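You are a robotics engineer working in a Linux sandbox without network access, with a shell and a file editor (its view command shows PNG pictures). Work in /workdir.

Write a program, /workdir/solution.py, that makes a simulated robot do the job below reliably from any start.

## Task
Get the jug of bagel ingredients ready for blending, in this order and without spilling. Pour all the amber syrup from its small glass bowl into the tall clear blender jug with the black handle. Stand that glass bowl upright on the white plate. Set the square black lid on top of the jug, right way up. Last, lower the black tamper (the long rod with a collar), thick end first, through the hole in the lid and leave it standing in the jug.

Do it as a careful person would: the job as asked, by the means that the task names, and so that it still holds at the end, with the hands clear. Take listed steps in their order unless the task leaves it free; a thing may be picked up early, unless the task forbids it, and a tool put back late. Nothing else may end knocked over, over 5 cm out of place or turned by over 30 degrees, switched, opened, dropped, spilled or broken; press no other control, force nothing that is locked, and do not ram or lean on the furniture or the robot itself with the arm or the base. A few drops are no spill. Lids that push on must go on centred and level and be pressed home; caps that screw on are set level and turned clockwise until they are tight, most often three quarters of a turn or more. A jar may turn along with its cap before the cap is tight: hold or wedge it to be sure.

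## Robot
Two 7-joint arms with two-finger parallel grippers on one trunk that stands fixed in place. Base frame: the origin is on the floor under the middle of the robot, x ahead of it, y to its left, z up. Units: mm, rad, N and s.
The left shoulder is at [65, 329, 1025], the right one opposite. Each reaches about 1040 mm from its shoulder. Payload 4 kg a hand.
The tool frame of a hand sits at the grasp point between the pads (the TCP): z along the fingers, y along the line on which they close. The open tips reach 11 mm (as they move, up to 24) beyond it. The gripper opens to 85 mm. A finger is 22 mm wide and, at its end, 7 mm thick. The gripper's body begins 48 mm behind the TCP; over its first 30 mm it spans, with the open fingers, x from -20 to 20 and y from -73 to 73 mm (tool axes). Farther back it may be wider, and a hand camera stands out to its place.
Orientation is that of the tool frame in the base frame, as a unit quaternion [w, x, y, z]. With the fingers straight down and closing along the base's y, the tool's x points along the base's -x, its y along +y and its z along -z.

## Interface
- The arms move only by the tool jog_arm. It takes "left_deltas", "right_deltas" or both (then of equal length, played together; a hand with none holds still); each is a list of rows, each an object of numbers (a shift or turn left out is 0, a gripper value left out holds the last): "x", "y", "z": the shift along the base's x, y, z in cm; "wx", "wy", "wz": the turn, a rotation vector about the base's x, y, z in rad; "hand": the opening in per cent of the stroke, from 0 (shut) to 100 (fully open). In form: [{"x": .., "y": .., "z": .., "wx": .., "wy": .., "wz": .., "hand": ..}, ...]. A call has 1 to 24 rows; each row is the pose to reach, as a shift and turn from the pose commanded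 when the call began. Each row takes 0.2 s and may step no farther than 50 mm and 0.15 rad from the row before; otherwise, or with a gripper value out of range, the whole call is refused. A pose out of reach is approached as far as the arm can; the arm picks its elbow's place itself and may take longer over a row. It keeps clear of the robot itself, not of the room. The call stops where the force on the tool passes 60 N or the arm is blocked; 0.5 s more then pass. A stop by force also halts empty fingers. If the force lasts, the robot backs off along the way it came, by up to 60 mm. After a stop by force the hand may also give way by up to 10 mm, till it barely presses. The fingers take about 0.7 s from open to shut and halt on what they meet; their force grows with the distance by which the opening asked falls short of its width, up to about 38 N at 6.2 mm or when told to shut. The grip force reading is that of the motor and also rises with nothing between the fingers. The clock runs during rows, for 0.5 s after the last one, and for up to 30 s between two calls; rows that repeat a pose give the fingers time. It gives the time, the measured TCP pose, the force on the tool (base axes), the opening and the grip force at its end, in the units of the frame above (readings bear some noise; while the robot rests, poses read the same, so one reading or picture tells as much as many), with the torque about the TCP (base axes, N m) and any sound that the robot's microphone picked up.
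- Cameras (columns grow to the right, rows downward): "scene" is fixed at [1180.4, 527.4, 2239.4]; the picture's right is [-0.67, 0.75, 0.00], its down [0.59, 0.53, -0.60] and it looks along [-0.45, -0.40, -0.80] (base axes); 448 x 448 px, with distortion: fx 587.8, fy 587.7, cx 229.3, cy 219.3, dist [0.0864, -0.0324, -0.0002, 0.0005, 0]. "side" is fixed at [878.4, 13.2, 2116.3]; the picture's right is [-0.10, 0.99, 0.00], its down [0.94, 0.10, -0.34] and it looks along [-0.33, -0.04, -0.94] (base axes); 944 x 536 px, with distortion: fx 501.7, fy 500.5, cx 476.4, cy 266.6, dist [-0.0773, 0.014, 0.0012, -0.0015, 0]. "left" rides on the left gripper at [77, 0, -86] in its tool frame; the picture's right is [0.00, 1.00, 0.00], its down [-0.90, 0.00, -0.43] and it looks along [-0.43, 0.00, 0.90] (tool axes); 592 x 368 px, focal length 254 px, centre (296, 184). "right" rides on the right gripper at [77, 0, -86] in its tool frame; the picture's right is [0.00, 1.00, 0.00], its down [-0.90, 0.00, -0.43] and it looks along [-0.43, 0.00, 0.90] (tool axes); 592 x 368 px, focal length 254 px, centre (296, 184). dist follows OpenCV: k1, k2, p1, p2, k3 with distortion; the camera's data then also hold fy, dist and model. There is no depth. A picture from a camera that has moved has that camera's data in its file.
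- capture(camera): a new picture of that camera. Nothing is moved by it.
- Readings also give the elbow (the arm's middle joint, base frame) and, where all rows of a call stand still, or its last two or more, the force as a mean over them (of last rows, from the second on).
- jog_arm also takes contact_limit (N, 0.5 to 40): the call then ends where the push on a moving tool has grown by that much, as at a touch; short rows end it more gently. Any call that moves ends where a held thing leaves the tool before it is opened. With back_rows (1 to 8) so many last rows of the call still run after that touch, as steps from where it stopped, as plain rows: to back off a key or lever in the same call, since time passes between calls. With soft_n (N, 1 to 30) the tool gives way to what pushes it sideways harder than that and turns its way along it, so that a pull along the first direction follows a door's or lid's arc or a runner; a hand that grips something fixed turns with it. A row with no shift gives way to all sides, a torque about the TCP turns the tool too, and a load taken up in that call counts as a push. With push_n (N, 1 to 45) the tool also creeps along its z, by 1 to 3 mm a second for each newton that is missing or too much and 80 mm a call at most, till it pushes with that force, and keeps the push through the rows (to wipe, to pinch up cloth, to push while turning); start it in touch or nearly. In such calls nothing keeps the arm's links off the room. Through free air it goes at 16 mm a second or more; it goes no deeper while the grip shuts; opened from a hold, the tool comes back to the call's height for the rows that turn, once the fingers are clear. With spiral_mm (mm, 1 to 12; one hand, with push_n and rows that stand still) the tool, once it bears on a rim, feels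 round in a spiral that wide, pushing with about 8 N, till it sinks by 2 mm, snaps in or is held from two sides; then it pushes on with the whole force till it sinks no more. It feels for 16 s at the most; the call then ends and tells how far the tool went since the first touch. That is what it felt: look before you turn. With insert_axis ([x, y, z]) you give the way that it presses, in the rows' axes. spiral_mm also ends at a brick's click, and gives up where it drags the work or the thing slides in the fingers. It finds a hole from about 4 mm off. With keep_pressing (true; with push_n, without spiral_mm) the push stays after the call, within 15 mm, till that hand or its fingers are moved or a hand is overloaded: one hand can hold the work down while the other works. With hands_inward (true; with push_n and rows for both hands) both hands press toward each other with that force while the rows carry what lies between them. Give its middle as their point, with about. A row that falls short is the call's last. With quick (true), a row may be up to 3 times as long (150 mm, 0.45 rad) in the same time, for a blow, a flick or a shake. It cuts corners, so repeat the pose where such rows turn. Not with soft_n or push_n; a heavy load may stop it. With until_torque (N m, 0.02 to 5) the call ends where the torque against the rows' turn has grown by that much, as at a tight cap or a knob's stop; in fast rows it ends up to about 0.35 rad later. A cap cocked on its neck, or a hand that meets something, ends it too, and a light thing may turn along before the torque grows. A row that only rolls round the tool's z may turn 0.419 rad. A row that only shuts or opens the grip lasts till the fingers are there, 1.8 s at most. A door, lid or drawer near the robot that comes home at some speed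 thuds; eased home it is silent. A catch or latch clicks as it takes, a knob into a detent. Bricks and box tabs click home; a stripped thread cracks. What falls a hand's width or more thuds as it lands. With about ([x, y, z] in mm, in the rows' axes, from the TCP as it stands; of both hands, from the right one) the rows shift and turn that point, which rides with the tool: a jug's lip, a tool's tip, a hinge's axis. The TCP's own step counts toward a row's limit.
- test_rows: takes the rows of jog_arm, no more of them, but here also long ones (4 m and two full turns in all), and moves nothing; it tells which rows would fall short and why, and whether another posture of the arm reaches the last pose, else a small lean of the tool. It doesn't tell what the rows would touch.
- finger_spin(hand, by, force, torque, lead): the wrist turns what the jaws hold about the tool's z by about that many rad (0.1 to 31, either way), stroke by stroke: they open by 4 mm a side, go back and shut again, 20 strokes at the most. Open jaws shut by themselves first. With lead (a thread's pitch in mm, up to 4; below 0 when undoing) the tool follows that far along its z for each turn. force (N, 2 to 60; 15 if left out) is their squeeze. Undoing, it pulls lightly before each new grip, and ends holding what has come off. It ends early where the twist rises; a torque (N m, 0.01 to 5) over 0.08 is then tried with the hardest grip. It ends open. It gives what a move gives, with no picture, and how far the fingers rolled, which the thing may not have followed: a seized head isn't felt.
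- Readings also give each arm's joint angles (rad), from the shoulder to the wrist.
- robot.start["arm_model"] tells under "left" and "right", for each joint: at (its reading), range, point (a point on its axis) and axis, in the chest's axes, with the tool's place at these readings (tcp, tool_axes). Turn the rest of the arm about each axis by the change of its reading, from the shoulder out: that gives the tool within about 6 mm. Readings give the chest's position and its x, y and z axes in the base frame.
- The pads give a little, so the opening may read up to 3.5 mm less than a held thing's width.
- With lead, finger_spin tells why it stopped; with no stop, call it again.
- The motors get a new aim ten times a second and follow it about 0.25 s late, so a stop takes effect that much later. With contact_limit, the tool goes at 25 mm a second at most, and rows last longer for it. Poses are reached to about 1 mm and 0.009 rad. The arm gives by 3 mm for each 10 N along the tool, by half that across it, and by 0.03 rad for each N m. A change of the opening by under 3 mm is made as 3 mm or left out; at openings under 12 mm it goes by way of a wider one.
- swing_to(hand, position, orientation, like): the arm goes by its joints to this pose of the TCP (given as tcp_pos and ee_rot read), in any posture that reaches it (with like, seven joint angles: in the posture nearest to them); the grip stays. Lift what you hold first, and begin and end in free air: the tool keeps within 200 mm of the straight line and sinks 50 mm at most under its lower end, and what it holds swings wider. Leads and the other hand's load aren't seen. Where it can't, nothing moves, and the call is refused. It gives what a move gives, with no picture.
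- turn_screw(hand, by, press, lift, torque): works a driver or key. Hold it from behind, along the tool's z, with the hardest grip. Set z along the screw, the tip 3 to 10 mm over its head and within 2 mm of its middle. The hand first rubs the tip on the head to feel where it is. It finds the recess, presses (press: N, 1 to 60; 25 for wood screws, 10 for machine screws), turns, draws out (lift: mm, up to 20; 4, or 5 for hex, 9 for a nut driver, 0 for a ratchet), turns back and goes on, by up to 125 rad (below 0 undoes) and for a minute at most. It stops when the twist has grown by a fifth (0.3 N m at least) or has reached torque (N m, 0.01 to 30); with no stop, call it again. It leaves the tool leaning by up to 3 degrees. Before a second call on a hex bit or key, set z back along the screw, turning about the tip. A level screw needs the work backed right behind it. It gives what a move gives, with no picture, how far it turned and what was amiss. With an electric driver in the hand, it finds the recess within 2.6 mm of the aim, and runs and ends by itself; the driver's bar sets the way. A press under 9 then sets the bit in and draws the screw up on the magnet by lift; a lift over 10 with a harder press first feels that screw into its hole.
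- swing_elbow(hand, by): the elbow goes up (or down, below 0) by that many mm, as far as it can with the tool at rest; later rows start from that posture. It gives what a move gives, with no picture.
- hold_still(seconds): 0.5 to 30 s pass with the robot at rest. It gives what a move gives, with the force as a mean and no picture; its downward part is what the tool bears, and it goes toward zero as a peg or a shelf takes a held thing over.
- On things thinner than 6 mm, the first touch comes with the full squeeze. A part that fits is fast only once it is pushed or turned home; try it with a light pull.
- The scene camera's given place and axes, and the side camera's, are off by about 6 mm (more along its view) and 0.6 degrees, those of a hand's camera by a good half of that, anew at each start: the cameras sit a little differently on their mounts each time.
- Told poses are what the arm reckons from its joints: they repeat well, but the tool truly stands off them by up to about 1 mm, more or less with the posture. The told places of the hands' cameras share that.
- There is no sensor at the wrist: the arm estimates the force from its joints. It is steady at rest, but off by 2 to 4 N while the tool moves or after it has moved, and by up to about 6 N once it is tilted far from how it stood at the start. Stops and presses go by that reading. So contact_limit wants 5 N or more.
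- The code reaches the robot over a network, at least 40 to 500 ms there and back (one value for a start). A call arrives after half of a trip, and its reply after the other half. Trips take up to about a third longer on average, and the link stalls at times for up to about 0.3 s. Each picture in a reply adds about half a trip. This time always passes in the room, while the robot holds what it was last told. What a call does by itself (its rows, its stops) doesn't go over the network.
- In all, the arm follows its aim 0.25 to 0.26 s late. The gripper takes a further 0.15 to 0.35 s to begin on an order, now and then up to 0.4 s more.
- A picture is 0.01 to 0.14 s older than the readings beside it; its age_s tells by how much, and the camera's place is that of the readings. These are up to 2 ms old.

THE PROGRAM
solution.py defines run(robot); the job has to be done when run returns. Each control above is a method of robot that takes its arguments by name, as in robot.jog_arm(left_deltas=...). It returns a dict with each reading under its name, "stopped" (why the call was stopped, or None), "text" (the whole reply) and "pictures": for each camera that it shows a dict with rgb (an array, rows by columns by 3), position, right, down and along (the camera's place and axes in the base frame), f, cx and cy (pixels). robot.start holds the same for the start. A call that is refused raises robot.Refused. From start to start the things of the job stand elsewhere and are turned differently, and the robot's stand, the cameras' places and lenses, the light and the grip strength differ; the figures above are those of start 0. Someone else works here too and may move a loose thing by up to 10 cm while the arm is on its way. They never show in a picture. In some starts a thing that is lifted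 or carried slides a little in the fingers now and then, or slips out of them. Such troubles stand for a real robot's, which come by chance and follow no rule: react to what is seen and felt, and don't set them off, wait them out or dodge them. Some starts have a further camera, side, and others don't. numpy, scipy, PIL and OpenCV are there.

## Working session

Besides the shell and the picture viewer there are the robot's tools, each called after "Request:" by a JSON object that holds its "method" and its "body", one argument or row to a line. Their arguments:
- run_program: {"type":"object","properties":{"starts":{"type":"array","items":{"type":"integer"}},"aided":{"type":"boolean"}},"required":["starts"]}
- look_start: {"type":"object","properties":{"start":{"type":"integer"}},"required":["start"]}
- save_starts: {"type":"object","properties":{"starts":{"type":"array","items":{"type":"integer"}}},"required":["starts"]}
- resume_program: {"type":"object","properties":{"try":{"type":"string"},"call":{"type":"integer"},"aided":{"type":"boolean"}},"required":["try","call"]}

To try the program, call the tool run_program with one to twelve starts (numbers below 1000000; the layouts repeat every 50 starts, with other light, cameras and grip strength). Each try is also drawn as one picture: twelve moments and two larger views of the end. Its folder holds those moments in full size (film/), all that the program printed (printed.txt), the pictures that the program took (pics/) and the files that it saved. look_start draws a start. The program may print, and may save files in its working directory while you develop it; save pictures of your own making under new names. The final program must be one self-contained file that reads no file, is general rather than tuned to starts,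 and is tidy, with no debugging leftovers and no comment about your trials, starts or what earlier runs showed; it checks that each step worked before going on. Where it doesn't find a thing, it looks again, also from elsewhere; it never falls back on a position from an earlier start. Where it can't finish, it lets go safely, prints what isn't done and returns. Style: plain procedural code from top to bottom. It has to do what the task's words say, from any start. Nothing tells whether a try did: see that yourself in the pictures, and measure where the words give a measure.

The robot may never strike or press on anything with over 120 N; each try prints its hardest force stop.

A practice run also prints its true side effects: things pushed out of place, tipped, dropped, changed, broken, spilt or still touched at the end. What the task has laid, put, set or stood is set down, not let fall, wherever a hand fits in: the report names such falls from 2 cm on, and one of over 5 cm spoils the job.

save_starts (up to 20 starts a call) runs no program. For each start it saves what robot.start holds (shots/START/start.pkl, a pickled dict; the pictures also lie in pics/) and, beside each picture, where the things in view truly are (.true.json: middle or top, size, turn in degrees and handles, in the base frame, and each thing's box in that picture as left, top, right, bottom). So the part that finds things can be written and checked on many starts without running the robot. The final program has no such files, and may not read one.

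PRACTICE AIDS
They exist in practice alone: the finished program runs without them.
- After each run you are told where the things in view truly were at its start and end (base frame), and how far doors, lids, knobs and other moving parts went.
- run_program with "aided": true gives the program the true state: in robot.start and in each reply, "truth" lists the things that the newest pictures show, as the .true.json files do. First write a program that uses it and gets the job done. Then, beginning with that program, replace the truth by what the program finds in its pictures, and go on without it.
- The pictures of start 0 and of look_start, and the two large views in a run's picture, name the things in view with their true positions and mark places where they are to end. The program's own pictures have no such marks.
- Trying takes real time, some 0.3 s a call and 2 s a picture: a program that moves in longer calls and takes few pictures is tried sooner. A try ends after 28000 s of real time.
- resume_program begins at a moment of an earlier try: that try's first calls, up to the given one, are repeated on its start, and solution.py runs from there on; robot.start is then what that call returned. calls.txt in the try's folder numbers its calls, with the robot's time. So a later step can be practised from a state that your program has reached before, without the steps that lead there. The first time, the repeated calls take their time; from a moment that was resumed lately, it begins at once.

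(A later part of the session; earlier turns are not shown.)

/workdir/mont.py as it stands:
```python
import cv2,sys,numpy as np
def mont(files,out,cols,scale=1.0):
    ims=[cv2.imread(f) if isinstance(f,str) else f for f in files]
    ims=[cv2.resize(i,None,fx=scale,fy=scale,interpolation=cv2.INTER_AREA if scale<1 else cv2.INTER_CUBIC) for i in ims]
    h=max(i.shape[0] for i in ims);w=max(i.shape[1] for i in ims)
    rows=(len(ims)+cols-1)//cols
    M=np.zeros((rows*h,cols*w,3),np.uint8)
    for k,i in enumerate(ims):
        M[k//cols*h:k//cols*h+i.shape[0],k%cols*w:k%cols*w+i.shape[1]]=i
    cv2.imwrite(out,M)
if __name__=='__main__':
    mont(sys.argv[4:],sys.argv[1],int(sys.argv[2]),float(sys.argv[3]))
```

View /workdir/v/a.png

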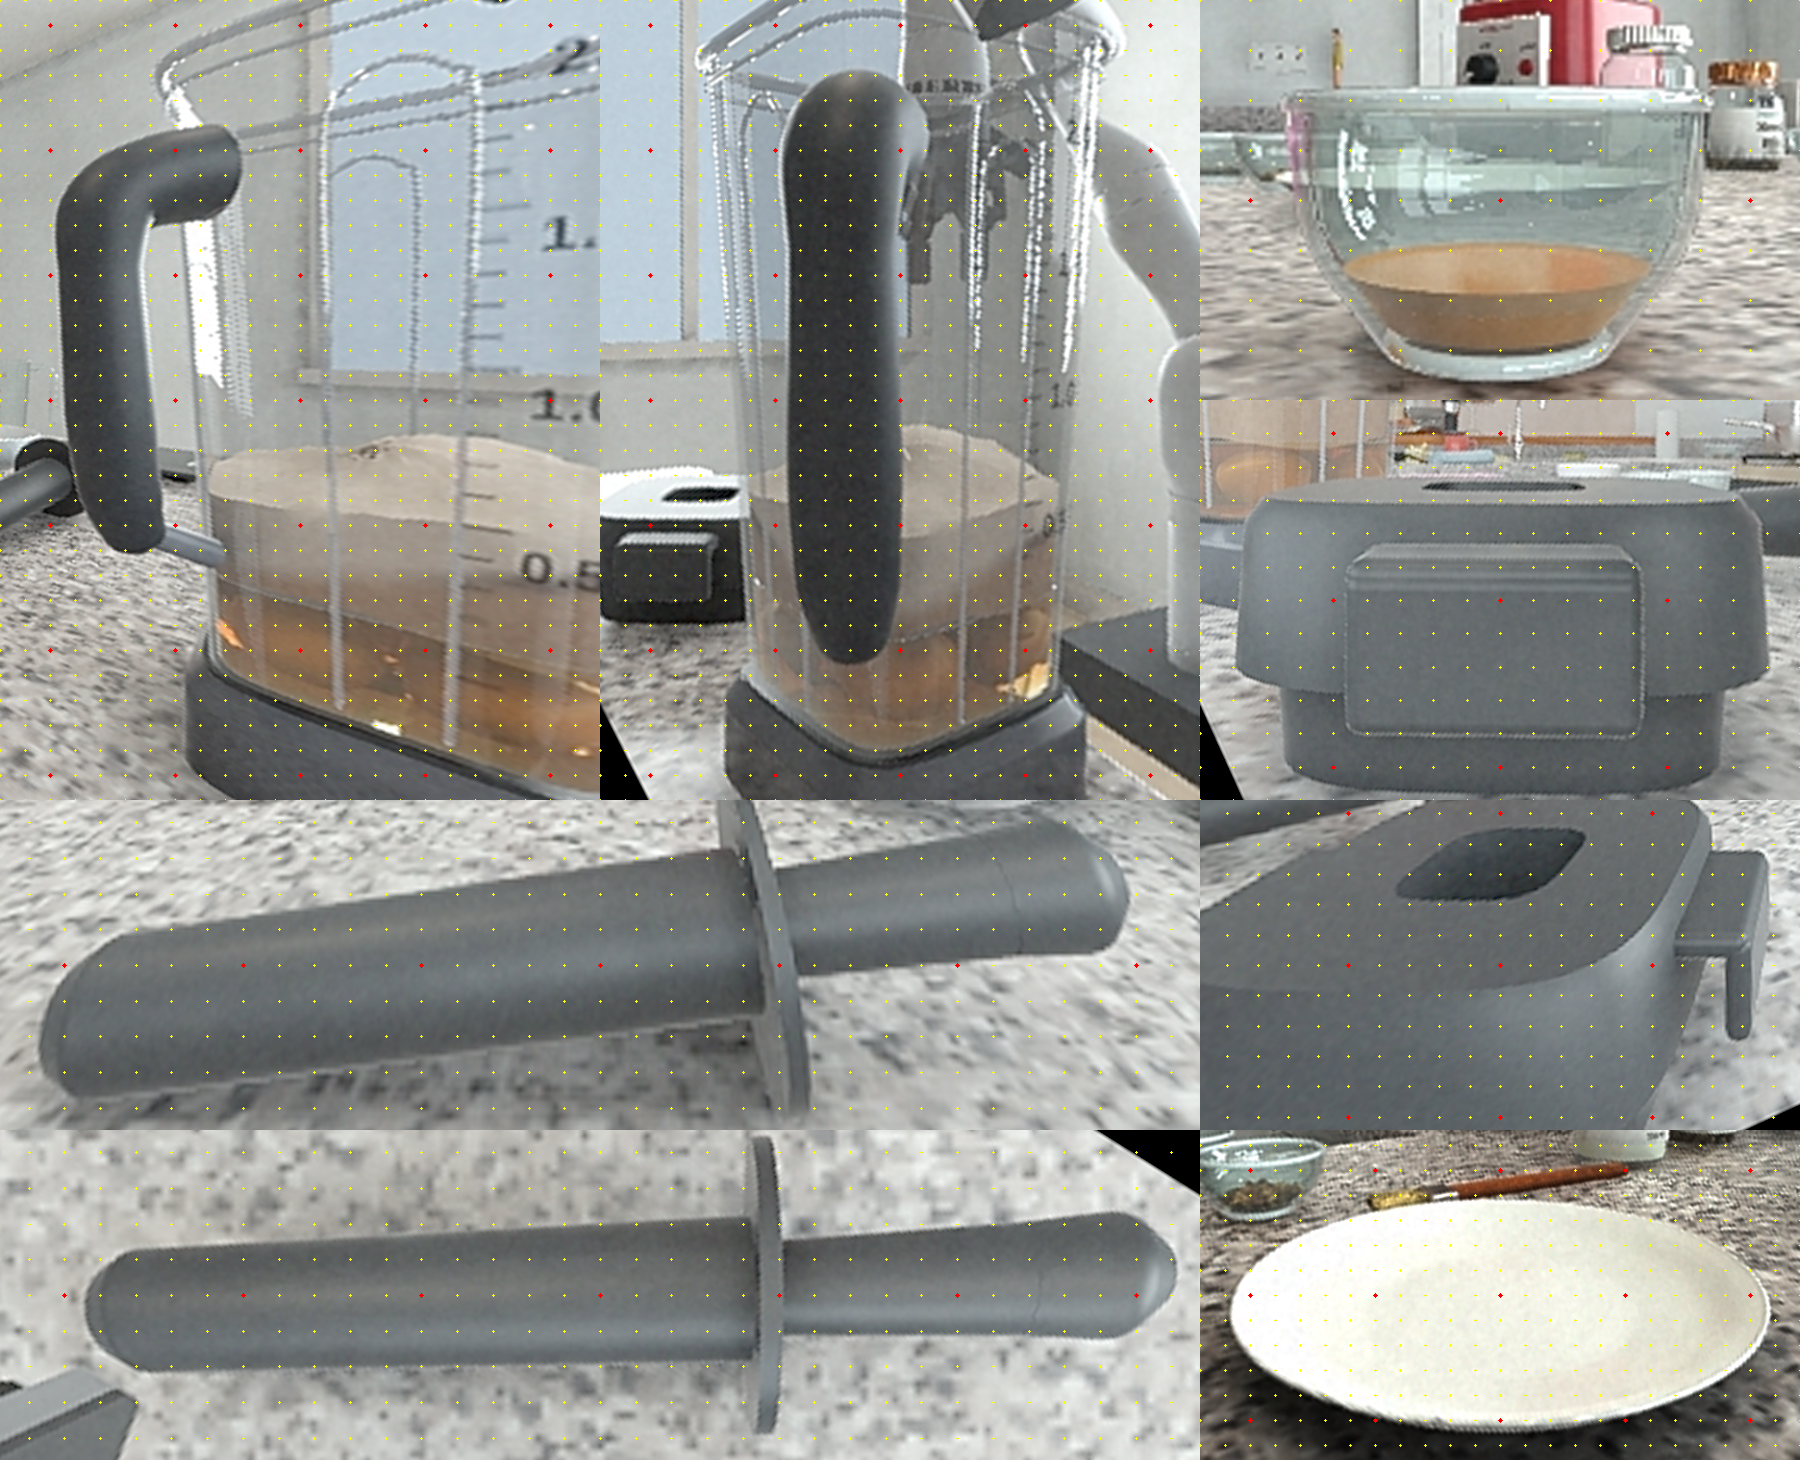

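```bash
cd /workdir; cat > dev/motion.py <<'E'
import numpy as np
import cv2
from scipy.optimize import least_squares
from scipy.spatial.transform import Rotation

# Lengths are in mm, angles in rad, and poses are 4 x 4 matrices in the base frame.
X, Y, Z = np.eye(3)
SIDE = {"left": 1.0, "right": -1.0}
OTHER = {"left": "right", "right": "left"}
CAMERA_AT = np.array([77.0, 0.0, -86.0])

STATE = {}


class Stuck(Exception):
    """A step that could not be done."""


# ---------------------------------------------------------------- geometry

def unit(v):
    v = np.asarray(v, float)
    return v / np.linalg.norm(v, axis=-1, keepdims=True)


def heading(angle):
    return np.array([np.cos(angle), np.sin(angle), 0.0])


def bearing(v):
    return np.arctan2(v[1], v[0])


def wrap(angle):
    return (angle + np.pi) % (2 * np.pi) - np.pi


def shift(v):
    T = np.eye(4)
    T[:3, 3] = v
    return T


def turn(vector):
    T = np.eye(4)
    T[:3, :3] = cv2.Rodrigues(np.asarray(vector, float))[0]
    return T


def turn_vector(T):
    return Rotation.from_matrix(T[..., :3, :3]).as_rotvec()


def apply(T, points):
    return np.asarray(points, float) @ T[:3, :3].T + T[:3, 3]


def inverse(T):
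    return np.linalg.inv(T)


def yaw_of(T):
    return bearing(T[:3, 0])


def tilt_of(T):
    return np.arccos(np.clip(T[2, 2], -1, 1))


def raised(T, dz):
    return shift(dz * Z) @ T


def backed(T, distance):
    return T @ shift(-distance * Z)


def aimed(point, yaw, pitch):
    """Tool pose whose fingers lean from straight down towards yaw, with the camera on top."""
    return shift(point) @ turn(yaw * Z) @ turn(-pitch * Y) @ turn(np.pi * X)


def line(a, b, count):
    """Poses on the straight way from a (left out) to b."""
    w = turn_vector(b @ inverse(a))
    poses = []
    for s in np.arange(1, count + 1) / count:
        T = turn(w * s) @ a
        T[:3, 3] = a[:3, 3] + s * (b[:3, 3] - a[:3, 3])
        poses.append(T)
    return poses


def lean_and_twist(hand, T):
    """Splits an orientation into a lean and a twist that is unwound to suit the last joint."""
    axis = np.cross(-Z, T[:3, 2])
    lean = axis * np.arctan2(np.linalg.norm(axis), -T[2, 2]) / max(np.linalg.norm(axis), 1e-9)
    middle = -0.5 * SIDE[hand]
    return lean, middle + wrap(yaw_of(turn(-lean) @ T) - middle)


def sweep(hand, a, b, via, count):
    """Poses from a (left out) to b through the points via, turning the way the wrist allows."""
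    (lean_a, twist_a), (lean_b, twist_b) = lean_and_twist(hand, a), lean_and_twist(hand, b)
    points = np.array([a[:3, 3], *via, b[:3, 3]])
    run = np.r_[0, np.cumsum(np.linalg.norm(np.diff(points, axis=0), axis=1) + 1e-3)]
    poses = []
    for s in np.arange(1, count + 1) / count:
        place = [np.interp(s * run[-1], run, points[:, k]) for k in range(3)]
        poses.append(shift(place) @ turn(lean_a + s * (lean_b - lean_a))
                     @ turn((twist_a + s * (twist_b - twist_a)) * Z) @ turn(np.pi * X))
    return poses


# ---------------------------------------------------------------- arm model and path checks

# Balls (x, y, z, radius) in the tool frame that cover the wrist, camera and gripper.
HAND_BALLS = np.array([
    [0, 0, -300, 52], [0, 0, -245, 50], [0, 0, -195, 46], [0, 0, -150, 44], [0, 0, -110, 42],
    [62, 25, -125, 34], [62, -25, -125, 34], [72, 0, -100, 26],
    [0, 45, -65, 26], [0, -45, -65, 26], [0, 42, -30, 20], [0, -42, -30, 20],
    [0, 0, 8, 14]], float)


def arm_model(start, hand):
    told = start["arm_model"][hand]
    origin, axes = np.array(start["chest position"]), np.array(start["chest axes"])
    axis = unit(np.array(told["axis"]) @ axes)
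    tool = shift(origin + np.array(told["tcp"]) @ axes)
    tool[:3, :3] = Rotation.from_matrix((np.array(told["tool_axes"]) @ axes).T).as_matrix()
    return {"at": np.array(told["at"]), "range": np.array(told["range"]), "axis": axis, "tool": tool,
            "point": origin + np.array(told["point"]) @ axes,
            "skew": np.cross(np.eye(3)[None], axis[:, None])}


def forward(hand, q):
    """Tool poses, joint points and joint axes for a batch of postures."""
    arm = STATE["arm"][hand]
    T = np.tile(np.eye(4), (len(q), 1, 1))
    points, axes = np.zeros((2, len(q), 7, 3))
    for i in range(7):
        points[:, i] = T[:, :3, :3] @ arm["point"][i] + T[:, :3, 3]
        axes[:, i] = T[:, :3, :3] @ arm["axis"][i]
        a, K = (q[:, i] - arm["at"][i])[:, None, None], arm["skew"][i]
        T[:, :3, :3] = T[:, :3, :3] @ (np.eye(3) + np.sin(a) * K + (1 - np.cos(a)) * (K @ K))
        T[:, :3, 3] = points[:, i] - T[:, :3, :3] @ arm["point"][i]
    return T @ arm["tool"], points, axes


def solve(hand, q, goals, rounds):
    """Moves a batch of postures to tool poses, shunning joint ends. Gives postures and misses."""
    low, high = STATE["arm"][hand]["range"].T
    for k in range(rounds + 1):
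        T, points, axes = forward(hand, q)
        error = np.c_[(goals[:, :3, 3] - T[:, :3, 3]) / 300,
                      turn_vector(goals[:, :3, :3] @ T[:, :3, :3].transpose(0, 2, 1))]
        if k == rounds:
            return q, 300 * np.linalg.norm(error, axis=1)
        Jt = np.concatenate([np.cross(axes, T[:, None, :3, 3] - points) / 300, axes], axis=2)
        J = Jt.transpose(0, 2, 1)
        drift = 0.2 * (k < rounds - 1) * (np.exp((low - q) / 0.25) - np.exp((q - high) / 0.25))
        rest = np.linalg.solve(J @ Jt + 1e-3 * np.eye(6), error[..., None] - J @ drift[..., None])
        dq = drift + (Jt @ rest)[..., 0]
        q = np.clip(q + dq / np.maximum(1, np.abs(dq).max(axis=1) / 0.4)[:, None], low, high)


def joints(hand):
    return np.array(STATE["reply"][hand + "_joint angles"], float)


def arm_balls(hand, q, load=None):
    """Centres and radii of balls that cover the arm, its hand and the balls of a load."""
    T, points, _ = forward(hand, q)
    carried = HAND_BALLS if load is None else np.r_[HAND_BALLS, load]
    links = [points[:, a] + s * (points[:, b] - points[:, a])
             for a, b in ((1, 3), (3, 5)) for s in (0.2, 0.4, 0.6, 0.8, 1.0)]
    centres = np.concatenate([np.stack(links, axis=1),
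                              carried[:, :3] @ T[:, :3, :3].transpose(0, 2, 1) + T[:, None, :3, 3]], axis=1)
    return centres, np.r_[np.full(len(links), 52.0), carried[:, 3]]


def room_left(centres, radii, posts):
    """Least gap between balls and upright posts (x, y, radius, top)."""
    beside = np.linalg.norm(centres[..., None, :2] - posts[:, :2], axis=-1) - posts[:, 2]
    above = centres[..., None, 2] - posts[:, 3]
    gap = np.where((beside > 0) & (above > 0), np.hypot(beside, above), np.maximum(beside, above))
    return (gap.min(axis=-1) - radii).min(axis=-1)


def rate_paths(hand, paths, posts, load=None, q=None):
    """Plays paths of equal length on the arm model. Gives a cost for each; under 100 is usable."""
    paths = np.array(paths)
    q = np.tile(joints(hand) if q is None else q, (len(paths), 1))
    low, high = STATE["arm"][hand]["range"].T
    others, other_radii = arm_balls(OTHER[hand], joints(OTHER[hand])[None])
    first_gap = room_left(*arm_balls(hand, q[:1], load), posts)
    first_margin = np.minimum(q - low, high - q).min()
    cost, worst = np.zeros((2, len(paths)))
    for k in range(paths.shape[1]):
        before = q
        q, miss = solve(hand, q, paths[:, k], 4)
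        centres, radii = arm_balls(hand, q, load)
        apart = np.linalg.norm(centres[:, :, None] - others[0], axis=-1) - other_radii - radii[:, None]
        gap = np.minimum(room_left(centres, radii, posts), apart.min(axis=(1, 2)) - 30)
        margin = np.minimum(q - low, high - q).min(axis=1)
        bend = np.minimum(np.abs(q[:, 5]), q[:, 3] - 0.15)
        strain = (60 * np.clip(1 - margin / 0.3, 0, 1) ** 2 + 30 * np.clip(1 - bend / 0.4, 0, 1) ** 2
                  + 60 * np.clip(1 - gap / 45, 0, 1) ** 2)
        worst = np.maximum(worst, 100 * (miss > 4) + np.maximum(miss - 4, 0)
                           + (gap < np.minimum(5, first_gap - 2)) * (100 + np.abs(gap))
                           + 100 * (margin < min(0.02, first_margin - 0.02)))
        cost += np.linalg.norm(q - before, axis=1) + 0.5 * strain / paths.shape[1]
    return np.minimum(cost + 0.25 * strain, 99) + worst


# ---------------------------------------------------------------- moving

def order(name, **arguments):
    reply = getattr(STATE["robot"], name)(**arguments)
    if "left_tcp_pos" in reply:
        STATE["reply"] = reply
    return reply


def tool_pose(hand):
    w, x, y, z = STATE["reply"][hand + "_ee_rot"]
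    T = shift(STATE["reply"][hand + "_tcp_pos"])
    T[:3, :3] = Rotation.from_quat([x, y, z, w]).as_matrix()
    return T


def finger_gap(hand):
    return STATE["reply"][hand + "_finger_gap"]


def rows_to(origin, poses):
    rows = []
    for T in poses:
        values = np.r_[(T[:3, 3] - origin[:3, 3]) / 10, turn_vector(T[:3, :3] @ origin[:3, :3].T)]
        rows.append(dict(zip(("x", "y", "z", "wx", "wy", "wz"), values.tolist())))
    return rows


def next_rows(poses, pace):
    """Cuts up to 24 rows, eased at both ends, from a path. Gives them and the rest of the path."""
    poses = np.array(poses)
    moves = np.linalg.norm(np.diff(poses[:, :3, 3], axis=0), axis=1) / 44
    turns = np.linalg.norm(turn_vector(poses[1:, :3, :3] @ poses[:-1, :3, :3].transpose(0, 2, 1)), axis=1) / 0.13
    run = np.r_[0, np.cumsum(np.maximum(moves, turns) / pace + 1e-6)]
    calls = np.ceil(run[-1] / 22)
    length = run[-1] / calls
    count = int(np.ceil(length)) + (2 if length > 1 else 0)
    steps = np.minimum(1, np.minimum(np.arange(count) + 0.5, count - np.arange(count) - 0.5) / 2)
    cut = []
    for s in length * np.cumsum(steps) / steps.sum():
        i = min(np.searchsorted(run, s, side="right") - 1, len(poses) - 2)
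        part = (s - run[i]) / (run[i + 1] - run[i])
        T = turn(part * turn_vector(poses[i + 1] @ inverse(poses[i]))) @ poses[i]
        T[:3, 3] = poses[i, :3, 3] + part * (poses[i + 1, :3, 3] - poses[i, :3, 3])
        cut.append(T)
    return cut, list(poses[i + 1:]) if calls > 1 else []


def follow(hand, poses, pace=1.0, opening=None, **options):
    """Takes the tool through the poses. Tells whether it got to the last one without a stop."""
    poses = list(poses)
    while poses:
        origin = tool_pose(hand)
        cut, poses = next_rows([origin] + poses, pace)
        rows = rows_to(origin, cut)
        if opening is not None:
            rows[0]["hand"] = opening / 0.85
        reply = order("jog_arm", **{hand + "_deltas": rows}, **options)
        miss = inverse(cut[-1]) @ tool_pose(hand)
        if reply["stopped"] or np.linalg.norm(miss[:3, 3]) > 6 or np.linalg.norm(turn_vector(miss)) > 0.05:
            debug("short", hand, reply["stopped"], miss[:3, 3], [l for l in reply["text"].split("\n") if "reach" in l or "clear" in l])
            return False
    return True


def set_fingers(hand, opening):
    order("jog_arm", **{hand + "_deltas": [{"hand": opening / 0.85}] * 4})
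    return finger_gap(hand)


def ways_to(hand, goal, count=24):
    """Some free-air paths of the tool from where it is to goal."""
    start = tool_pose(hand)
    a, b = start[:3, 3], goal[:3, 3]
    aside = (STATE["arm"][hand]["point"][1] + [330, 30 * SIDE[hand], 200])
    top = max(a[2], b[2]) + 40
    vias = [[], [np.r_[a[:2], top], np.r_[b[:2], top]], [a - 90 * start[:3, 2], b - 90 * goal[:3, 2]],
            [(a + b) / 4 + aside / 2], [aside]]
    return [sweep(hand, start, goal, via, count) for via in vias]


def travel(hand, goals, posts, load=None, pace=1.0, opening=None, penalties=None):
    """Goes through free air to the handiest of the goals, each a short path. Gives its index."""
    for _ in range(3):
        paths, index = [], []
        for i, goal in enumerate(goals):
            for way in ways_to(hand, goal[0]):
                paths.append(way + list(goal[1:]))
                index.append(i)
        cost = rate_paths(hand, paths, posts, load)
        best = np.argmin(cost + (0 if penalties is None else np.array(penalties)[index]))
        debug("travel", hand, index[best], best % 5, cost[best].round(1), (cost < 100).sum(), len(cost))
        if cost[best] >= 100:
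            break
        if follow(hand, paths[best][:24], pace, opening):
            return index[best]
    raise Stuck("the %s arm finds no clear way" % hand)
E
cat > dev/dbg.py <<'E'

import pickle as _pk
np.set_printoptions(precision=2, suppress=True, linewidth=170)
LOG = []
def debug(*a):
    print("%6.1f" % STATE["reply"]["time_s"], *a)
def truth(name):
    for t in STATE["reply"].get("truth", []):
        if t["name"].endswith(name): return t
def snap(cam, tag):
    r = order("capture", camera=cam)
    LOG.append(dict(tag=tag, cam=cam, pic=r["pictures"][cam], tool={h: tool_pose(h) for h in SIDE}, gap={h: finger_gap(h) for h in SIDE}, truth=r.get("truth"), t=r["time_s"]))
    return r
def dump():
    _pk.dump(LOG, open("log.pkl", "wb"))
def state(h, name=None):
    r = STATE["reply"]; t = truth(name) if name else None
    debug(h, r[h+"_tcp_pos"], "F", r[h+"_force"], "M", r[h+"_torque"], "gap", r[h+"_finger_gap"], r[h+"_finger_force"], "q", np.round(joints(h), 1), (t["centre"], t["yaw"], t["tilt"]) if t else "", [l for l in r["text"].split("\n") if "sound" in l or "heard" in l or "stopped" in l])
E
cat > dev/aid.py <<'E'

ZC = 910.0
def true_pose(name):
    snap("scene", "scene")
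    t = truth(name); c = np.array(t["centre"])
    yaw = np.radians(t["yaw"])
    if name == "jug":
        yaw -= np.radians(135); c = c - 25 * heading(yaw)
    if name == "tamper":
        u = unit([0.0, -1, 0.125]); T = shift(c - 147.5 * u); T[:3, :3] = np.c_[X, np.cross(u, X), u]; return T
    return shift([c[0], c[1], t["foot_top_z"][0]]) @ turn(yaw * Z)

def posts_of(W, skip=()):
    P = [[1300, 0, 1000, ZC], [0, 0, 70, 2000]]
    j = W["jug"]
    for x, r, top in ((0, 84, 289), (-85, 28, 289), (108, 22, 255)):
        P.append([*apply(j, [x, 0, 0])[:2], r, ZC + top])
    for n, r, top in (("bowl", 44, 50), ("lid", 88, 64), ("plate", 100, 20)):
        if n not in skip: P.append([*W[n][:2, 3], r, W[n][2, 3] + top])
    return np.array(P, float)

def look_goals(hand, point, dist, yaws, pitches, off=0.3):
    out = []
    for y in yaws:
        for p in pitches:
            T = aimed(point, y, p)
            d = T[:3, :3] @ np.array([-np.sin(off), 0, np.cos(off)])
            T[:3, 3] = point - dist * d - T[:3, :3] @ CAMERA_AT
            out.append([T])
    return out

def run(robot):
    STATE.update(robot=robot, reply=robot.start, arm={h: arm_model(robot.start, h) for h in SIDE})
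    try:
        job()
    finally:
        dump()

def job():
    W = {n: true_pose(n) for n in ("jug", "bowl", "lid", "plate", "tamper")}
    J = W["jug"][:3, 3]; rim = J + 289 * Z
    sh = {h: STATE["arm"][h]["point"][1] for h in SIDE}
    travel("right", look_goals("right", J + 200 * Z, 380, [0.9, 1.2, 1.5], [1.2, 1.4]), posts_of(W))
    snap("right", "jug")
    # bowl
    a = 0.6
    G = aimed([0, -39.5, 53], 0, a) @ shift([0, 0, 0]); G[0, 3] = -4
    b = W["bowl"][:3, 3]
    yaws = np.arange(-2.0, 1.01, 0.25)
    grasps = [shift(b) @ turn(y * Z) @ G for y in yaws]
    i = travel("left", [[raised(g, 70)] + line(raised(g, 70), g, 3) for g in grasps], posts_of(W, ["bowl"]), opening=32)
    snap("left", "bowl_pre")
    follow("left", [grasps[i]], 0.4); state("left")
    set_fingers("left", 0); snap("left", "bowl_grip"); state("left", "bowl")
    follow("left", [raised(tool_pose("left"), 60)], 0.3); snap("left", "bowl_held"); state("left", "bowl")
    load = np.array([[*apply(inverse(G), [0, 0, 35]), 46]])
    def pour_pose(yaw, th, lift):
        out = heading(yaw + np.pi / 2)
        return shift(rim - 8 * out + lift * Z) @ turn(yaw * Z) @ turn(-th * X) @ shift([0, -42, -50]) @ G
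    ths = np.radians([0, 20, 40, 60, 80, 100, 115]); lifts = [72, 66, 56, 44, 34, 34, 38]
    base = bearing(J - sh["left"])
    paths = []; opts = []
    T0 = tool_pose("left")
    for dy in np.arange(-0.6, 0.91, 0.15):
        P = [pour_pose(base + dy, t, l) for t, l in zip(ths, lifts)]
        for back in (150, 200):
          for dirn in (0, -0.5):
            pre = shift(-back * heading(base + dirn)) @ P[0]
            paths.append(line(T0, pre, 10) + line(pre, P[0], 5) + P[1:]); opts.append(base + dy)
    c = rate_paths("left", paths, posts_of(W, ["bowl"]), load); k = np.argmin(c); debug("pour", c.reshape(-1, 4).min(1), k)
    path = paths[k]
    follow("left", path[:15], 0.5); snap("left", "pour0"); snap("right", "pour0"); state("left", "bowl")
    for th in (30, 40, 50, 60, 70, 80, 90, 100, 115):
        t = np.radians(th)
        follow("left", [pour_pose(opts[k], t, np.interp(t, ths, lifts))], 0.3)
        snap("left", "pour%d" % th); snap("right", "pour%d" % th); state("left", "bowl")
    for n in range(5):
        order("hold_still", seconds=4); snap("left", "drain%d" % n); snap("right", "drain%d" % n); state("left", "bowl")
    follow("left", path[14:-1][::-1], 0.6)
    follow("left", path[9:14][::-1], 0.6); snap("left", "emptied")
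    T0 = tool_pose("left"); p = W["plate"][:3, 3]
    ends = [shift(p + 9 * Z) @ turn(y * Z) @ G for y in yaws]
    i = travel("left", [[raised(g, 70)] + line(raised(g, 70), raised(g, 25), 3) for g in ends], posts_of(W, ["bowl", "plate"]), load, 0.6)
    snap("left", "plate_pre")
    follow("left", [raised(ends[i], 12)], 0.4)
    follow("left", [raised(ends[i], -8)], 0.05, contact_limit=5); state("left", "bowl")
    set_fingers("left", 30); follow("left", [raised(tool_pose("left"), 80)], 0.5); snap("left", "placed"); state("left", "bowl")
    W["bowl"] = true_pose("bowl")
    travel("left", look_goals("left", J + 280 * Z, 380, [-0.9, -1.2, -1.5], [1.2, 1.4]), posts_of(W), opening=85)
    # lid
    L = W["lid"]; a = 0.75
    cands = []
    for half in (0, np.pi):
        for s in (1, -1):
            cands.append(turn(half * Z) @ aimed([-3, 43 * s, 65], 0, a))
    grasps = [L @ g for g in cands]
    i = travel("right", [[backed(g, 80)] + line(backed(g, 80), g, 3) for g in grasps], posts_of(W, ["lid"]), opening=60)
    snap("right", "lid_pre")
    follow("right", [grasps[i]], 0.3, contact_limit=10); state("right")
    set_fingers("right", 0); snap("right", "lid_grip"); state("right", "lid")
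    follow("right", [raised(tool_pose("right"), 60)], 0.3); snap("right", "lid_held"); state("right", "lid")
    G = cands[i]
    load = np.array([[*apply(inverse(G), [x, y, 32]), 36] for x, y in ((35, 35), (-35, 35), (35, -35), (-35, -35), (55, 0), (-55, 0))])
    seats = [W["jug"] @ shift(267 * Z) @ turn((np.pi / 4 + k * np.pi / 2) * Z) @ G for k in range(4)]
    i = travel("right", [[raised(g, 42)] for g in seats], posts_of(W, ["lid"]), load, 0.6)
    snap("right", "lid_over"); snap("left", "lid_over"); state("right", "lid")
    follow("right", [raised(seats[i], -25)], 0.08, contact_limit=6); snap("left", "lid_down"); state("right", "lid")
    set_fingers("right", 58); snap("left", "lid_free"); state("right", "lid")
    follow("right", [backed(tool_pose("right"), 90)], 0.4); snap("left", "lid_on"); snap("right", "lid_on"); state("right", "lid")
    W["lid"] = true_pose("lid")
    # tamper
    Tm = W["tamper"]; a = 0.4
    G = shift([0, 0, 224]) @ turn(0 * Z) @ aimed([0, 0, 0], 0, np.pi / 2 - a)
    spins = np.arange(0, 2 * np.pi, 0.15)
    spins = [s for s in spins if (Tm @ turn(s * Z) @ G)[2, 2] < -0.7]
    grasps = [Tm @ turn(s * Z) @ G for s in spins]
    i = travel("right", [[backed(g, 90)] + line(backed(g, 90), backed(g, 20), 3) for g in grasps], posts_of(W), opening=60)
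    snap("right", "tamper_pre")
    follow("right", [grasps[i]], 0.3, contact_limit=10); state("right")
    set_fingers("right", 0); snap("right", "tamper_grip"); state("right", "tamper")
    follow("right", [raised(tool_pose("right"), 80)], 0.3); snap("right", "tamper_held"); state("right", "tamper")
    load = np.array([[*apply(inverse(G), [0, 0, z]), r] for z, r in ((18, 20), (55, 20), (95, 22), (135, 22), (193, 40), (275, 20))])
    base = bearing(J - sh["right"])
    stand = [shift([600, -330, ZC + 120]) @ turn(y * Z) @ G for y in np.arange(-0.6, 0.61, 0.3)]
    travel("right", [[g] for g in stand], posts_of(W), load, 0.5); snap("right", "tamper_up"); snap("left", "tamper_up"); state("right", "tamper")
    top = W["lid"][:3, 3] + 64 * Z
    over = [shift(top + 25 * Z) @ turn((base + y) * Z) @ G for y in np.arange(-0.6, 0.61, 0.3)]
    i = travel("right", [[g] for g in over], posts_of(W), load, 0.6); snap("right", "tamper_over"); snap("left", "tamper_over"); state("right", "tamper")
    follow("right", [raised(over[i], -235)], 0.2, contact_limit=6); snap("left", "tamper_in"); state("right", "tamper")
    set_fingers("right", 70); follow("right", [shift(-90 * heading(bearing(over[i][:3, 2])) + 20 * Z) @ tool_pose("right")], 0.4); snap("left", "end"); snap("right", "end"); state("right", "tamper")
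E
cat dev/motion.py dev/dbg.py dev/aid.py > solution.py
```

```text
(no output)
```

Request:
{"method": "run_program", "body": {
  "starts": [2],
  "aided": true
}}

```text
start 2: the program crashed; ended at 0 s after 1 calls; force stops 0; side effects: none; picture: runs/005_start2/film.png
truly, at the start (base frame, mm): glass syrup bowl middle [607.0, 295.0, 935.0], turned 151.0 degrees; blender jug middle [581.0, -22.0, 1055.0], turned -170.0 degrees; side plate middle [830.0, 170.0, 920.0], turned -90.0 degrees; blender lid middle [587.0, -289.0, 942.0], turned 62.0 degrees; blender tamper middle [805.0, -207.0, 944.0], turned -142.0 degrees
truly, at the end (base frame, mm): glass syrup bowl middle [607.0, 295.0, 935.0], turned 151.0 degrees; blender jug middle [581.0, -22.0, 1055.0], turned -170.0 degrees; side plate middle [830.0, 170.0, 920.0], turned -90.0 degrees; blender lid middle [587.0, -289.0, 942.0], turned 62.0 degrees; blender tamper middle [805.0, -207.0, 944.0], turned -142.0 degrees
Traceback (most recent call last):
  File "solution.py", line 365, in run
    job()
    ~~~^^
  File "solution.py", line 370, in job
    W = {n: true_pose(n) for n in ("jug", "bowl", "lid", "plate", "tamper")}
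            ~~~~~~~~~^^^
  File "solution.py", line 334, in true_pose
    snap("scene", "scene")
    ~~~~^^^^^^^^^^^^^^^^^^
  File "solution.py", line 324, in snap
    LOG.append(dict(tag=tag, cam=cam, pic=r["pictures"][cam], tool={h: tool_pose(h) for h in SIDE}, gap={h: finger_gap(h) for h in SIDE}, truth=r.get("truth"), t=r["time_s"]))
                                                                                                                                                                  ~^^^^^^^^^^
KeyError: 'time_s'
```

```bash
cd /workdir; python3 - <<'E'
s=open('dev/dbg.py').read()
s=s.replace('for t in STATE["reply"].get("truth", []):','for t in (LOG[-1]["truth"] or []):').replace('t=r["time_s"]','t=STATE["reply"]["time_s"]')
open('dev/dbg.py','w').write(s)
E
cat dev/motion.py dev/dbg.py dev/aid.py > solution.py
```

```text
(no output)
```

Request:
{"method": "run_program", "body": {
  "starts": [2],
  "aided": true
}}

```text
start 2: the program ran to its end; ended at 186 s after 114 calls; force stops 0; side effects: none; picture: runs/006_start2/film.png
truly, at the start (base frame, mm): glass syrup bowl middle [607.0, 295.0, 935.0], turned 151.0 degrees; blender jug middle [581.0, -22.0, 1055.0], turned -170.0 degrees; side plate middle [830.0, 170.0, 920.0], turned -90.0 degrees; blender lid middle [587.0, -289.0, 942.0], turned 62.0 degrees; blender tamper middle [805.0, -207.0, 944.0], turned -142.0 degrees
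truly, at the end (base frame, mm): glass syrup bowl middle [831.0, 161.0, 941.0], turned -144.0 degrees; blender jug middle [582.0, -22.0, 1055.0], turned -169.0 degrees; side plate middle [830.0, 170.0, 920.0], turned -90.0 degrees; blender lid middle [566.0, -46.0, 1212.0], turned 10.0 degrees; blender tamper middle [569.0, -45.0, 1201.0], turned -17.0 degrees
truly, parts that move: baking unit top drawer slides from 0 (shut) to 380 (open) mm: 0 at the start, 0 to 0 on the way, 0 at the end; bowl cupboard drawer slides from 0 (shut) to 380 (open) mm: 0 at the start, 0 to 0 on the way, 0 at the end; kitchen scale tare button slides from 0 (shut) to 2 (open) mm: -0 at the start, -0 to -0 on the way, -0 at the end
right stopped in row 14 (right hand): the force on the tool changed by as much as was asked; the commanded pose now lies on the row's line, as far along as the tool got [ 20.04   1.09 -22.2 ] []
 132.7 right [570.9, -86.5, 1246.9] F [-1.7, -3.3, -0.3] M [-0.03, -0.06, -0.26] gap 38.7 24.1 q [ 0.1  0.2 -0.7  1.3  0.5  1.  -0.6] ([566.0, -42.0, 1215.0], 10.0, 1) ["stopped in row 14 (right hand): the force on the tool changed by as much as was asked; the commanded pose now lies on the row's line, as far along as the tool got"]
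 135.1 right [571.1, -85.5, 1247.0] F [-1.6, -0.9, -0.1] M [0.04, -0.18, -0.22] gap 58.5 0.0 q [ 0.1  0.2 -0.7  1.3  0.5  1.  -0.6] ([566.0, -46.0, 1212.0], 10.0, 3) []
 137.8 right [510.6, -96.2, 1313.2] F [0.0, -1.5, 0.4] M [0.22, 0.1, -0.28] gap 58.5 0.1 q [ 0.1  0.1 -0.7  1.2  0.4  1.2 -0.6] ([566.0, -46.0, 1212.0], 10.0, 3) []
 137.8 travel right 7 2 2.4 12 50
 148.0 right [805.1, -283.6, 954.0] F [-2.1, -1.1, 0.4] M [0.08, -0.27, -0.04] gap 61.1 0.1 q [-0.1  0.9 -0.2  0.9 -0.2  1.  -1.4]  []
 150.1 right [805.6, -283.7, 953.5] F [-1.3, -0.8, -0.4] M [0.1, -0.23, -0.17] gap 28.9 23.8 q [-0.1  0.9 -0.2  0.8 -0.2  1.  -1.4] ([805.0, -206.0, 944.0], -138.0, 83) []
 153.0 right [805.3, -283.3, 1033.2] F [-2.6, -0.2, -1.5] M [-0.17, -0.48, -0.31] gap 28.9 23.8 q [-0.1  0.9 -0.2  0.6 -0.2  1.3 -1.4] ([805.0, -206.0, 1024.0], -137.0, 83) []
 153.0 travel right 0 0 2.3 15 25
 160.9 right [599.8, -330.5, 1253.9] F [-1.5, 0.3, 0.9] M [0.08, 0.26, -0.2] gap 28.9 23.7 q [ 0.5  0.1  0.   1.7  1.2  1.  -1.6] ([600.0, -332.0, 1175.0], -64.0, 1) []
 160.9 travel right 1 1 7.0 6 25
 168.9 right [566.3, -46.3, 1486.5] F [-2.1, -0.8, -0.3] M [-0.09, 0.14, -0.25] gap 28.9 23.7 q [ 0.7  0.1 -0.1  0.9  0.6  1.1 -0.5] ([567.0, -47.0, 1408.0], -17.0, 1) []
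 180.2 short right stopped in row 13 (right hand): the force on the tool changed by as much as was asked; the commanded pose now lies on the row's line, as far along as the tool got [ 26.68  -0.63 -10.35] []
 180.2 right [566.7, -45.2, 1280.6] F [-2.0, -1.2, 0.2] M [-0.06, 0.24, -0.24] gap 28.9 24.5 q [ 0.7  0.  -0.1  1.7  1.1  0.6 -1.2] ([568.0, -45.0, 1202.0], -18.0, 2) ["stopped in row 13 (right hand): the force on the tool changed by as much as was asked; the commanded pose now lies on the row's line, as far along as the tool got"]
 185.0 right [478.1, -65.4, 1301.2] F [-2.2, -0.7, -0.4] M [0.05, -0.15, -0.43] gap 70.5 0.1 q [ 0.8 -0.2 -0.2  1.8  1.   0.8 -1.2] ([569.0, -45.0, 1201.0], -17.0, 3) []
```

```bash
cd /workdir; cut -c1-200 runs/006_start2/printed.txt | head -42; cat > show.py <<'E'
import pickle,sys,cv2,glob,re
from mont import mont
d=sorted(glob.glob('runs/%03d_*'%int(sys.argv[1])))[0]
L=pickle.load(open(d+'/log.pkl','rb'))
pat=sys.argv[2]; cols=int(sys.argv[3]); sc=float(sys.argv[4])
ims=[]
for i,e in enumerate(L):
    n='%s:%s'%(e['cam'][0],e['tag'])
    if re.search(pat,n) or str(i) in pat.split(','):
        im=e['pic']['rgb'][...,::-1].copy()
        if len(sys.argv)>5:
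            x0,y0,x1,y1=map(int,sys.argv[5].split(',')); im=im[y0:y1,x0:x1].copy()
        im=cv2.resize(im,None,fx=sc,fy=sc,interpolation=cv2.INTER_AREA if sc<1 else cv2.INTER_CUBIC)
        cv2.putText(im,'%d %s'%(i,n),(3,14),0,.5,(0,0,255),1); ims.append(im)
mont(ims,'v/a.png',cols)
E
python3 show.py 6 'bowl_|pour|drain[04]|emptied|placed' 6 0.75 96,0,496,368
```

```text
   0.0 travel right 5 0 1.6 30 30
   6.3 travel left 1 0 3.1 62 65
  12.6 left [568.9, 306.6, 963.4] F [-0.3, -1.3, -1.3] M [0.03, 0.11, -0.03] gap 32.0 0.1 q [ 2.4 -0.9  2.1  1.3  0.1  1.3  1.7]  []
  14.7 left [569.1, 306.7, 964.1] F [0.7, -1.5, 0.3] M [-0.04, -0.04, -0.05] gap 8.1 24.3 q [ 2.4 -0.9  2.1  1.3  0.1  1.3  1.7] ([604.0, 292.0, 935.0], 146.0, 0) []
  17.2 left [568.7, 306.5, 1024.0] F [-1.1, -2.1, -3.3] M [0.11, -0.05, -0.05] gap 6.8 23.4 q [ 2.4 -0.8  2.1  1.2  0.1  1.5  1.6] ([601.0, 293.0, 991.0], 146.0, 7) []
  17.2 pour [389.81  19.81  19.61  17.5   16.55 120.49 126.07 125.4  390.5  409.05 505.93] 17
  25.5 left [510.3, -111.8, 1274.0] F [-1.6, -0.4, -0.7] M [0.1, -0.1, 0.19] gap 6.8 23.9 q [ 1.3  0.5  1.2  0.8 -0.6  1.4  0.2] ([537.0, -89.0, 1241.0], -151.0, 7) []
  30.0 left [517.8, -101.9, 1303.5] F [-1.4, -2.9, -2.2] M [0.19, -0.23, 0.13] gap 6.8 24.2 q [ 1.   0.5  1.   0.8 -1.1  1.5  0.1] ([532.0, -96.0, 1257.0], -154.0, 37) []
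  32.8 left [522.6, -95.5, 1309.7] F [-1.1, -2.6, -3.5] M [0.0, -0.11, 0.19] gap 6.8 23.6 q [ 0.9  0.5  0.9  0.9 -1.2  1.6  0.1] ([532.0, -96.0, 1262.0], -159.0, 47) []
  35.6 left [528.8, -86.4, 1313.0] F [-1.4, -1.8, -2.6] M [0.04, -0.23, 0.33] gap 6.8 24.1 q [ 0.8  0.5  0.9  1.  -1.3  1.6  0.1] ([533.0, -94.0, 1265.0], -165.0, 57) []
  38.4 left [535.9, -77.3, 1315.2] F [-0.4, -0.6, -2.5] M [-0.15, -0.22, 0.15] gap 6.8 23.8 q [ 0.7  0.5  0.8  1.1 -1.5  1.6  0.2] ([535.0, -91.0, 1269.0], -174.0, 67) []
  41.2 left [544.2, -66.8, 1315.6] F [-0.7, -2.6, -2.0] M [0.08, -0.25, 0.17] gap 6.8 24.1 q [ 0.6  0.5  0.8  1.2 -1.6  1.7  0.2] ([539.0, -87.0, 1272.0], 172.0, 77) []
  44.0 left [551.5, -55.8, 1313.5] F [-0.4, -2.7, -2.1] M [0.1, -0.13, 0.04] gap 6.8 23.6 q [ 0.5  0.5  0.7  1.2 -1.8  1.7  0.2] ([542.0, -82.0, 1273.0], 152.0, 87) []
  46.8 left [560.9, -43.4, 1315.4] F [-0.2, -1.2, -2.0] M [0.05, -0.19, 0.09] gap 6.8 23.4 q [ 0.5  0.6  0.6  1.3 -1.9  1.7  0.2] ([547.0, -75.0, 1280.0], 130.0, 97) []
  49.6 left [568.1, -33.0, 1312.1] F [-2.3, -1.0, -1.8] M [0.17, -0.25, 0.36] gap 6.8 23.3 q [ 0.4  0.6  0.6  1.4 -2.   1.8  0.2] ([552.0, -69.0, 1284.0], 111.0, 107) []
  52.8 left [581.3, -16.2, 1309.5] F [-2.6, -0.2, -0.5] M [0.21, -0.17, 0.37] gap 6.8 24.0 q [ 0.4  0.7  0.4  1.5 -2.1  1.8  0.2] ([561.0, -57.0, 1292.0], 94.0, 121) []
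  58.1 left [581.3, -16.4, 1309.7] F [-2.3, -0.1, -0.8] M [0.2, -0.18, 0.34] gap 6.8 23.9 q [ 0.4  0.7  0.4  1.5 -2.1  1.8  0.2] ([561.0, -57.0, 1292.0], 94.0, 121) []
  63.6 left [581.3, -16.4, 1309.7] F [-2.5, -0.1, -0.7] M [0.21, -0.18, 0.36] gap 6.8 24.3 q [ 0.4  0.7  0.4  1.5 -2.1  1.8  0.2] ([561.0, -57.0, 1292.0], 94.0, 121) []
  69.0 left [581.3, -16.4, 1309.7] F [-2.3, -0.3, -0.6] M [0.21, -0.19, 0.33] gap 6.8 23.8 q [ 0.4  0.7  0.4  1.5 -2.1  1.8  0.2] ([561.0, -57.0, 1292.0], 94.0, 121) []
  74.4 left [581.3, -16.4, 1309.7] F [-2.3, 0.0, -0.9] M [0.19, -0.18, 0.35] gap 6.8 23.3 q [ 0.4  0.7  0.4  1.5 -2.1  1.8  0.2] ([561.0, -57.0, 1292.0], 94.0, 121) []
  79.7 left [581.3, -16.4, 1309.7] F [-2.3, -0.2, -0.9] M [0.18, -0.19, 0.33] gap 6.8 23.8 q [ 0.4  0.7  0.4  1.5 -2.1  1.8  0.2] ([561.0, -57.0, 1292.0], 94.0, 121) []
  90.1 travel left 6 2 7.3 17 65
 102.5 short left stopped in row 9 (left hand): the force on the tool changed by as much as was asked; the commanded pose now lies on the row's line, as far along as the tool got [  6.52   0.   -10.44
 102.5 left [807.1, 137.5, 976.3] F [-2.1, -0.3, 1.1] M [0.2, -0.3, 0.18] gap 6.8 23.6 q [ 0.6  0.9  0.9  1.1 -1.1  1.   0.9] ([832.0, 163.0, 1009.0], -143.0, 8) ["stopped in row 9 (left hand): the fo
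 106.3 left [806.9, 137.6, 1056.3] F [-0.8, -1.0, -0.8] M [0.21, -0.22, 0.16] gap 29.9 0.0 q [ 0.5  0.9  0.9  0.9 -1.   1.2  0.7] ([831.0, 161.0, 941.0], -144.0, 0) []
 106.3 travel left 2 0 1.6 23 30
 110.4 travel right 1 0 1.0 10 20
 117.4 right [623.2, -310.7, 974.1] F [-1.8, -2.5, -0.8] M [0.45, -0.32, -0.15] gap 60.3 0.1 q [-0.9  0.8 -0.9  1.6 -0.1  0.8  1.4]  []
 119.5 right [623.2, -311.6, 975.6] F [-1.2, -3.3, 1.9] M [0.4, -0.2, -0.2] gap 28.3 20.1 q [-0.9  0.8 -0.9  1.6 -0.1  0.8  1.4] ([585.0, -288.0, 942.0], 62.0, 0) []
 122.0 right [623.1, -311.1, 1035.3] F [-1.8, -2.7, -1.8] M [0.18, -0.27, -0.33] gap 27.6 22.3 q [-0.9  0.7 -1.   1.5 -0.2  0.9  1.3] ([585.0, -288.0, 1002.0], 62.0, 0) []
 122.0 travel right 3 1 9.8 1 20
 128.4 right [571.2, -85.0, 1283.2] F [-2.2, -1.2, -2.4] M [0.0, -0.3, -0.26] gap 38.5 23.9 q [ 0.1  0.2 -0.6  1.2  0.5  1.2 -0.6] ([566.0, -41.0, 1251.0], 10.0, 0) []
 132.7 short right stopped in row 14 (right hand): the force on the tool changed by as much as was asked; the commanded pose now lies on the row's line, as far along as the tool got [ 20.04   1.09 -22
 132.7 right [570.9, -86.5, 1246.9] F [-1.7, -3.3, -0.3] M [-0.03, -0.06, -0.26] gap 38.7 24.1 q [ 0.1  0.2 -0.7  1.3  0.5  1.  -0.6] ([566.0, -42.0, 1215.0], 10.0, 1) ["stopped in row 14 (right hand)
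 135.1 right [571.1, -85.5, 1247.0] F [-1.6, -0.9, -0.1] M [0.04, -0.18, -0.22] gap 58.5 0.0 q [ 0.1  0.2 -0.7  1.3  0.5  1.  -0.6] ([566.0, -46.0, 1212.0], 10.0, 3) []
 137.8 right [510.6, -96.2, 1313.2] F [0.0, -1.5, 0.4] M [0.22, 0.1, -0.28] gap 58.5 0.1 q [ 0.1  0.1 -0.7  1.2  0.4  1.2 -0.6] ([566.0, -46.0, 1212.0], 10.0, 3) []
 137.8 travel right 7 2 2.4 12 50
 148.0 right [805.1, -283.6, 954.0] F [-2.1, -1.1, 0.4] M [0.08, -0.27, -0.04] gap 61.1 0.1 q [-0.1  0.9 -0.2  0.9 -0.2  1.  -1.4]  []
 150.1 right [805.6, -283.7, 953.5] F [-1.3, -0.8, -0.4] M [0.1, -0.23, -0.17] gap 28.9 23.8 q [-0.1  0.9 -0.2  0.8 -0.2  1.  -1.4] ([805.0, -206.0, 944.0], -138.0, 83) []
 153.0 right [805.3, -283.3, 1033.2] F [-2.6, -0.2, -1.5] M [-0.17, -0.48, -0.31] gap 28.9 23.8 q [-0.1  0.9 -0.2  0.6 -0.2  1.3 -1.4] ([805.0, -206.0, 1024.0], -137.0, 83) []
 153.0 travel right 0 0 2.3 15 25
 160.9 right [599.8, -330.5, 1253.9] F [-1.5, 0.3, 0.9] M [0.08, 0.26, -0.2] gap 28.9 23.7 q [ 0.5  0.1  0.   1.7  1.2  1.  -1.6] ([600.0, -332.0, 1175.0], -64.0, 1) []
```

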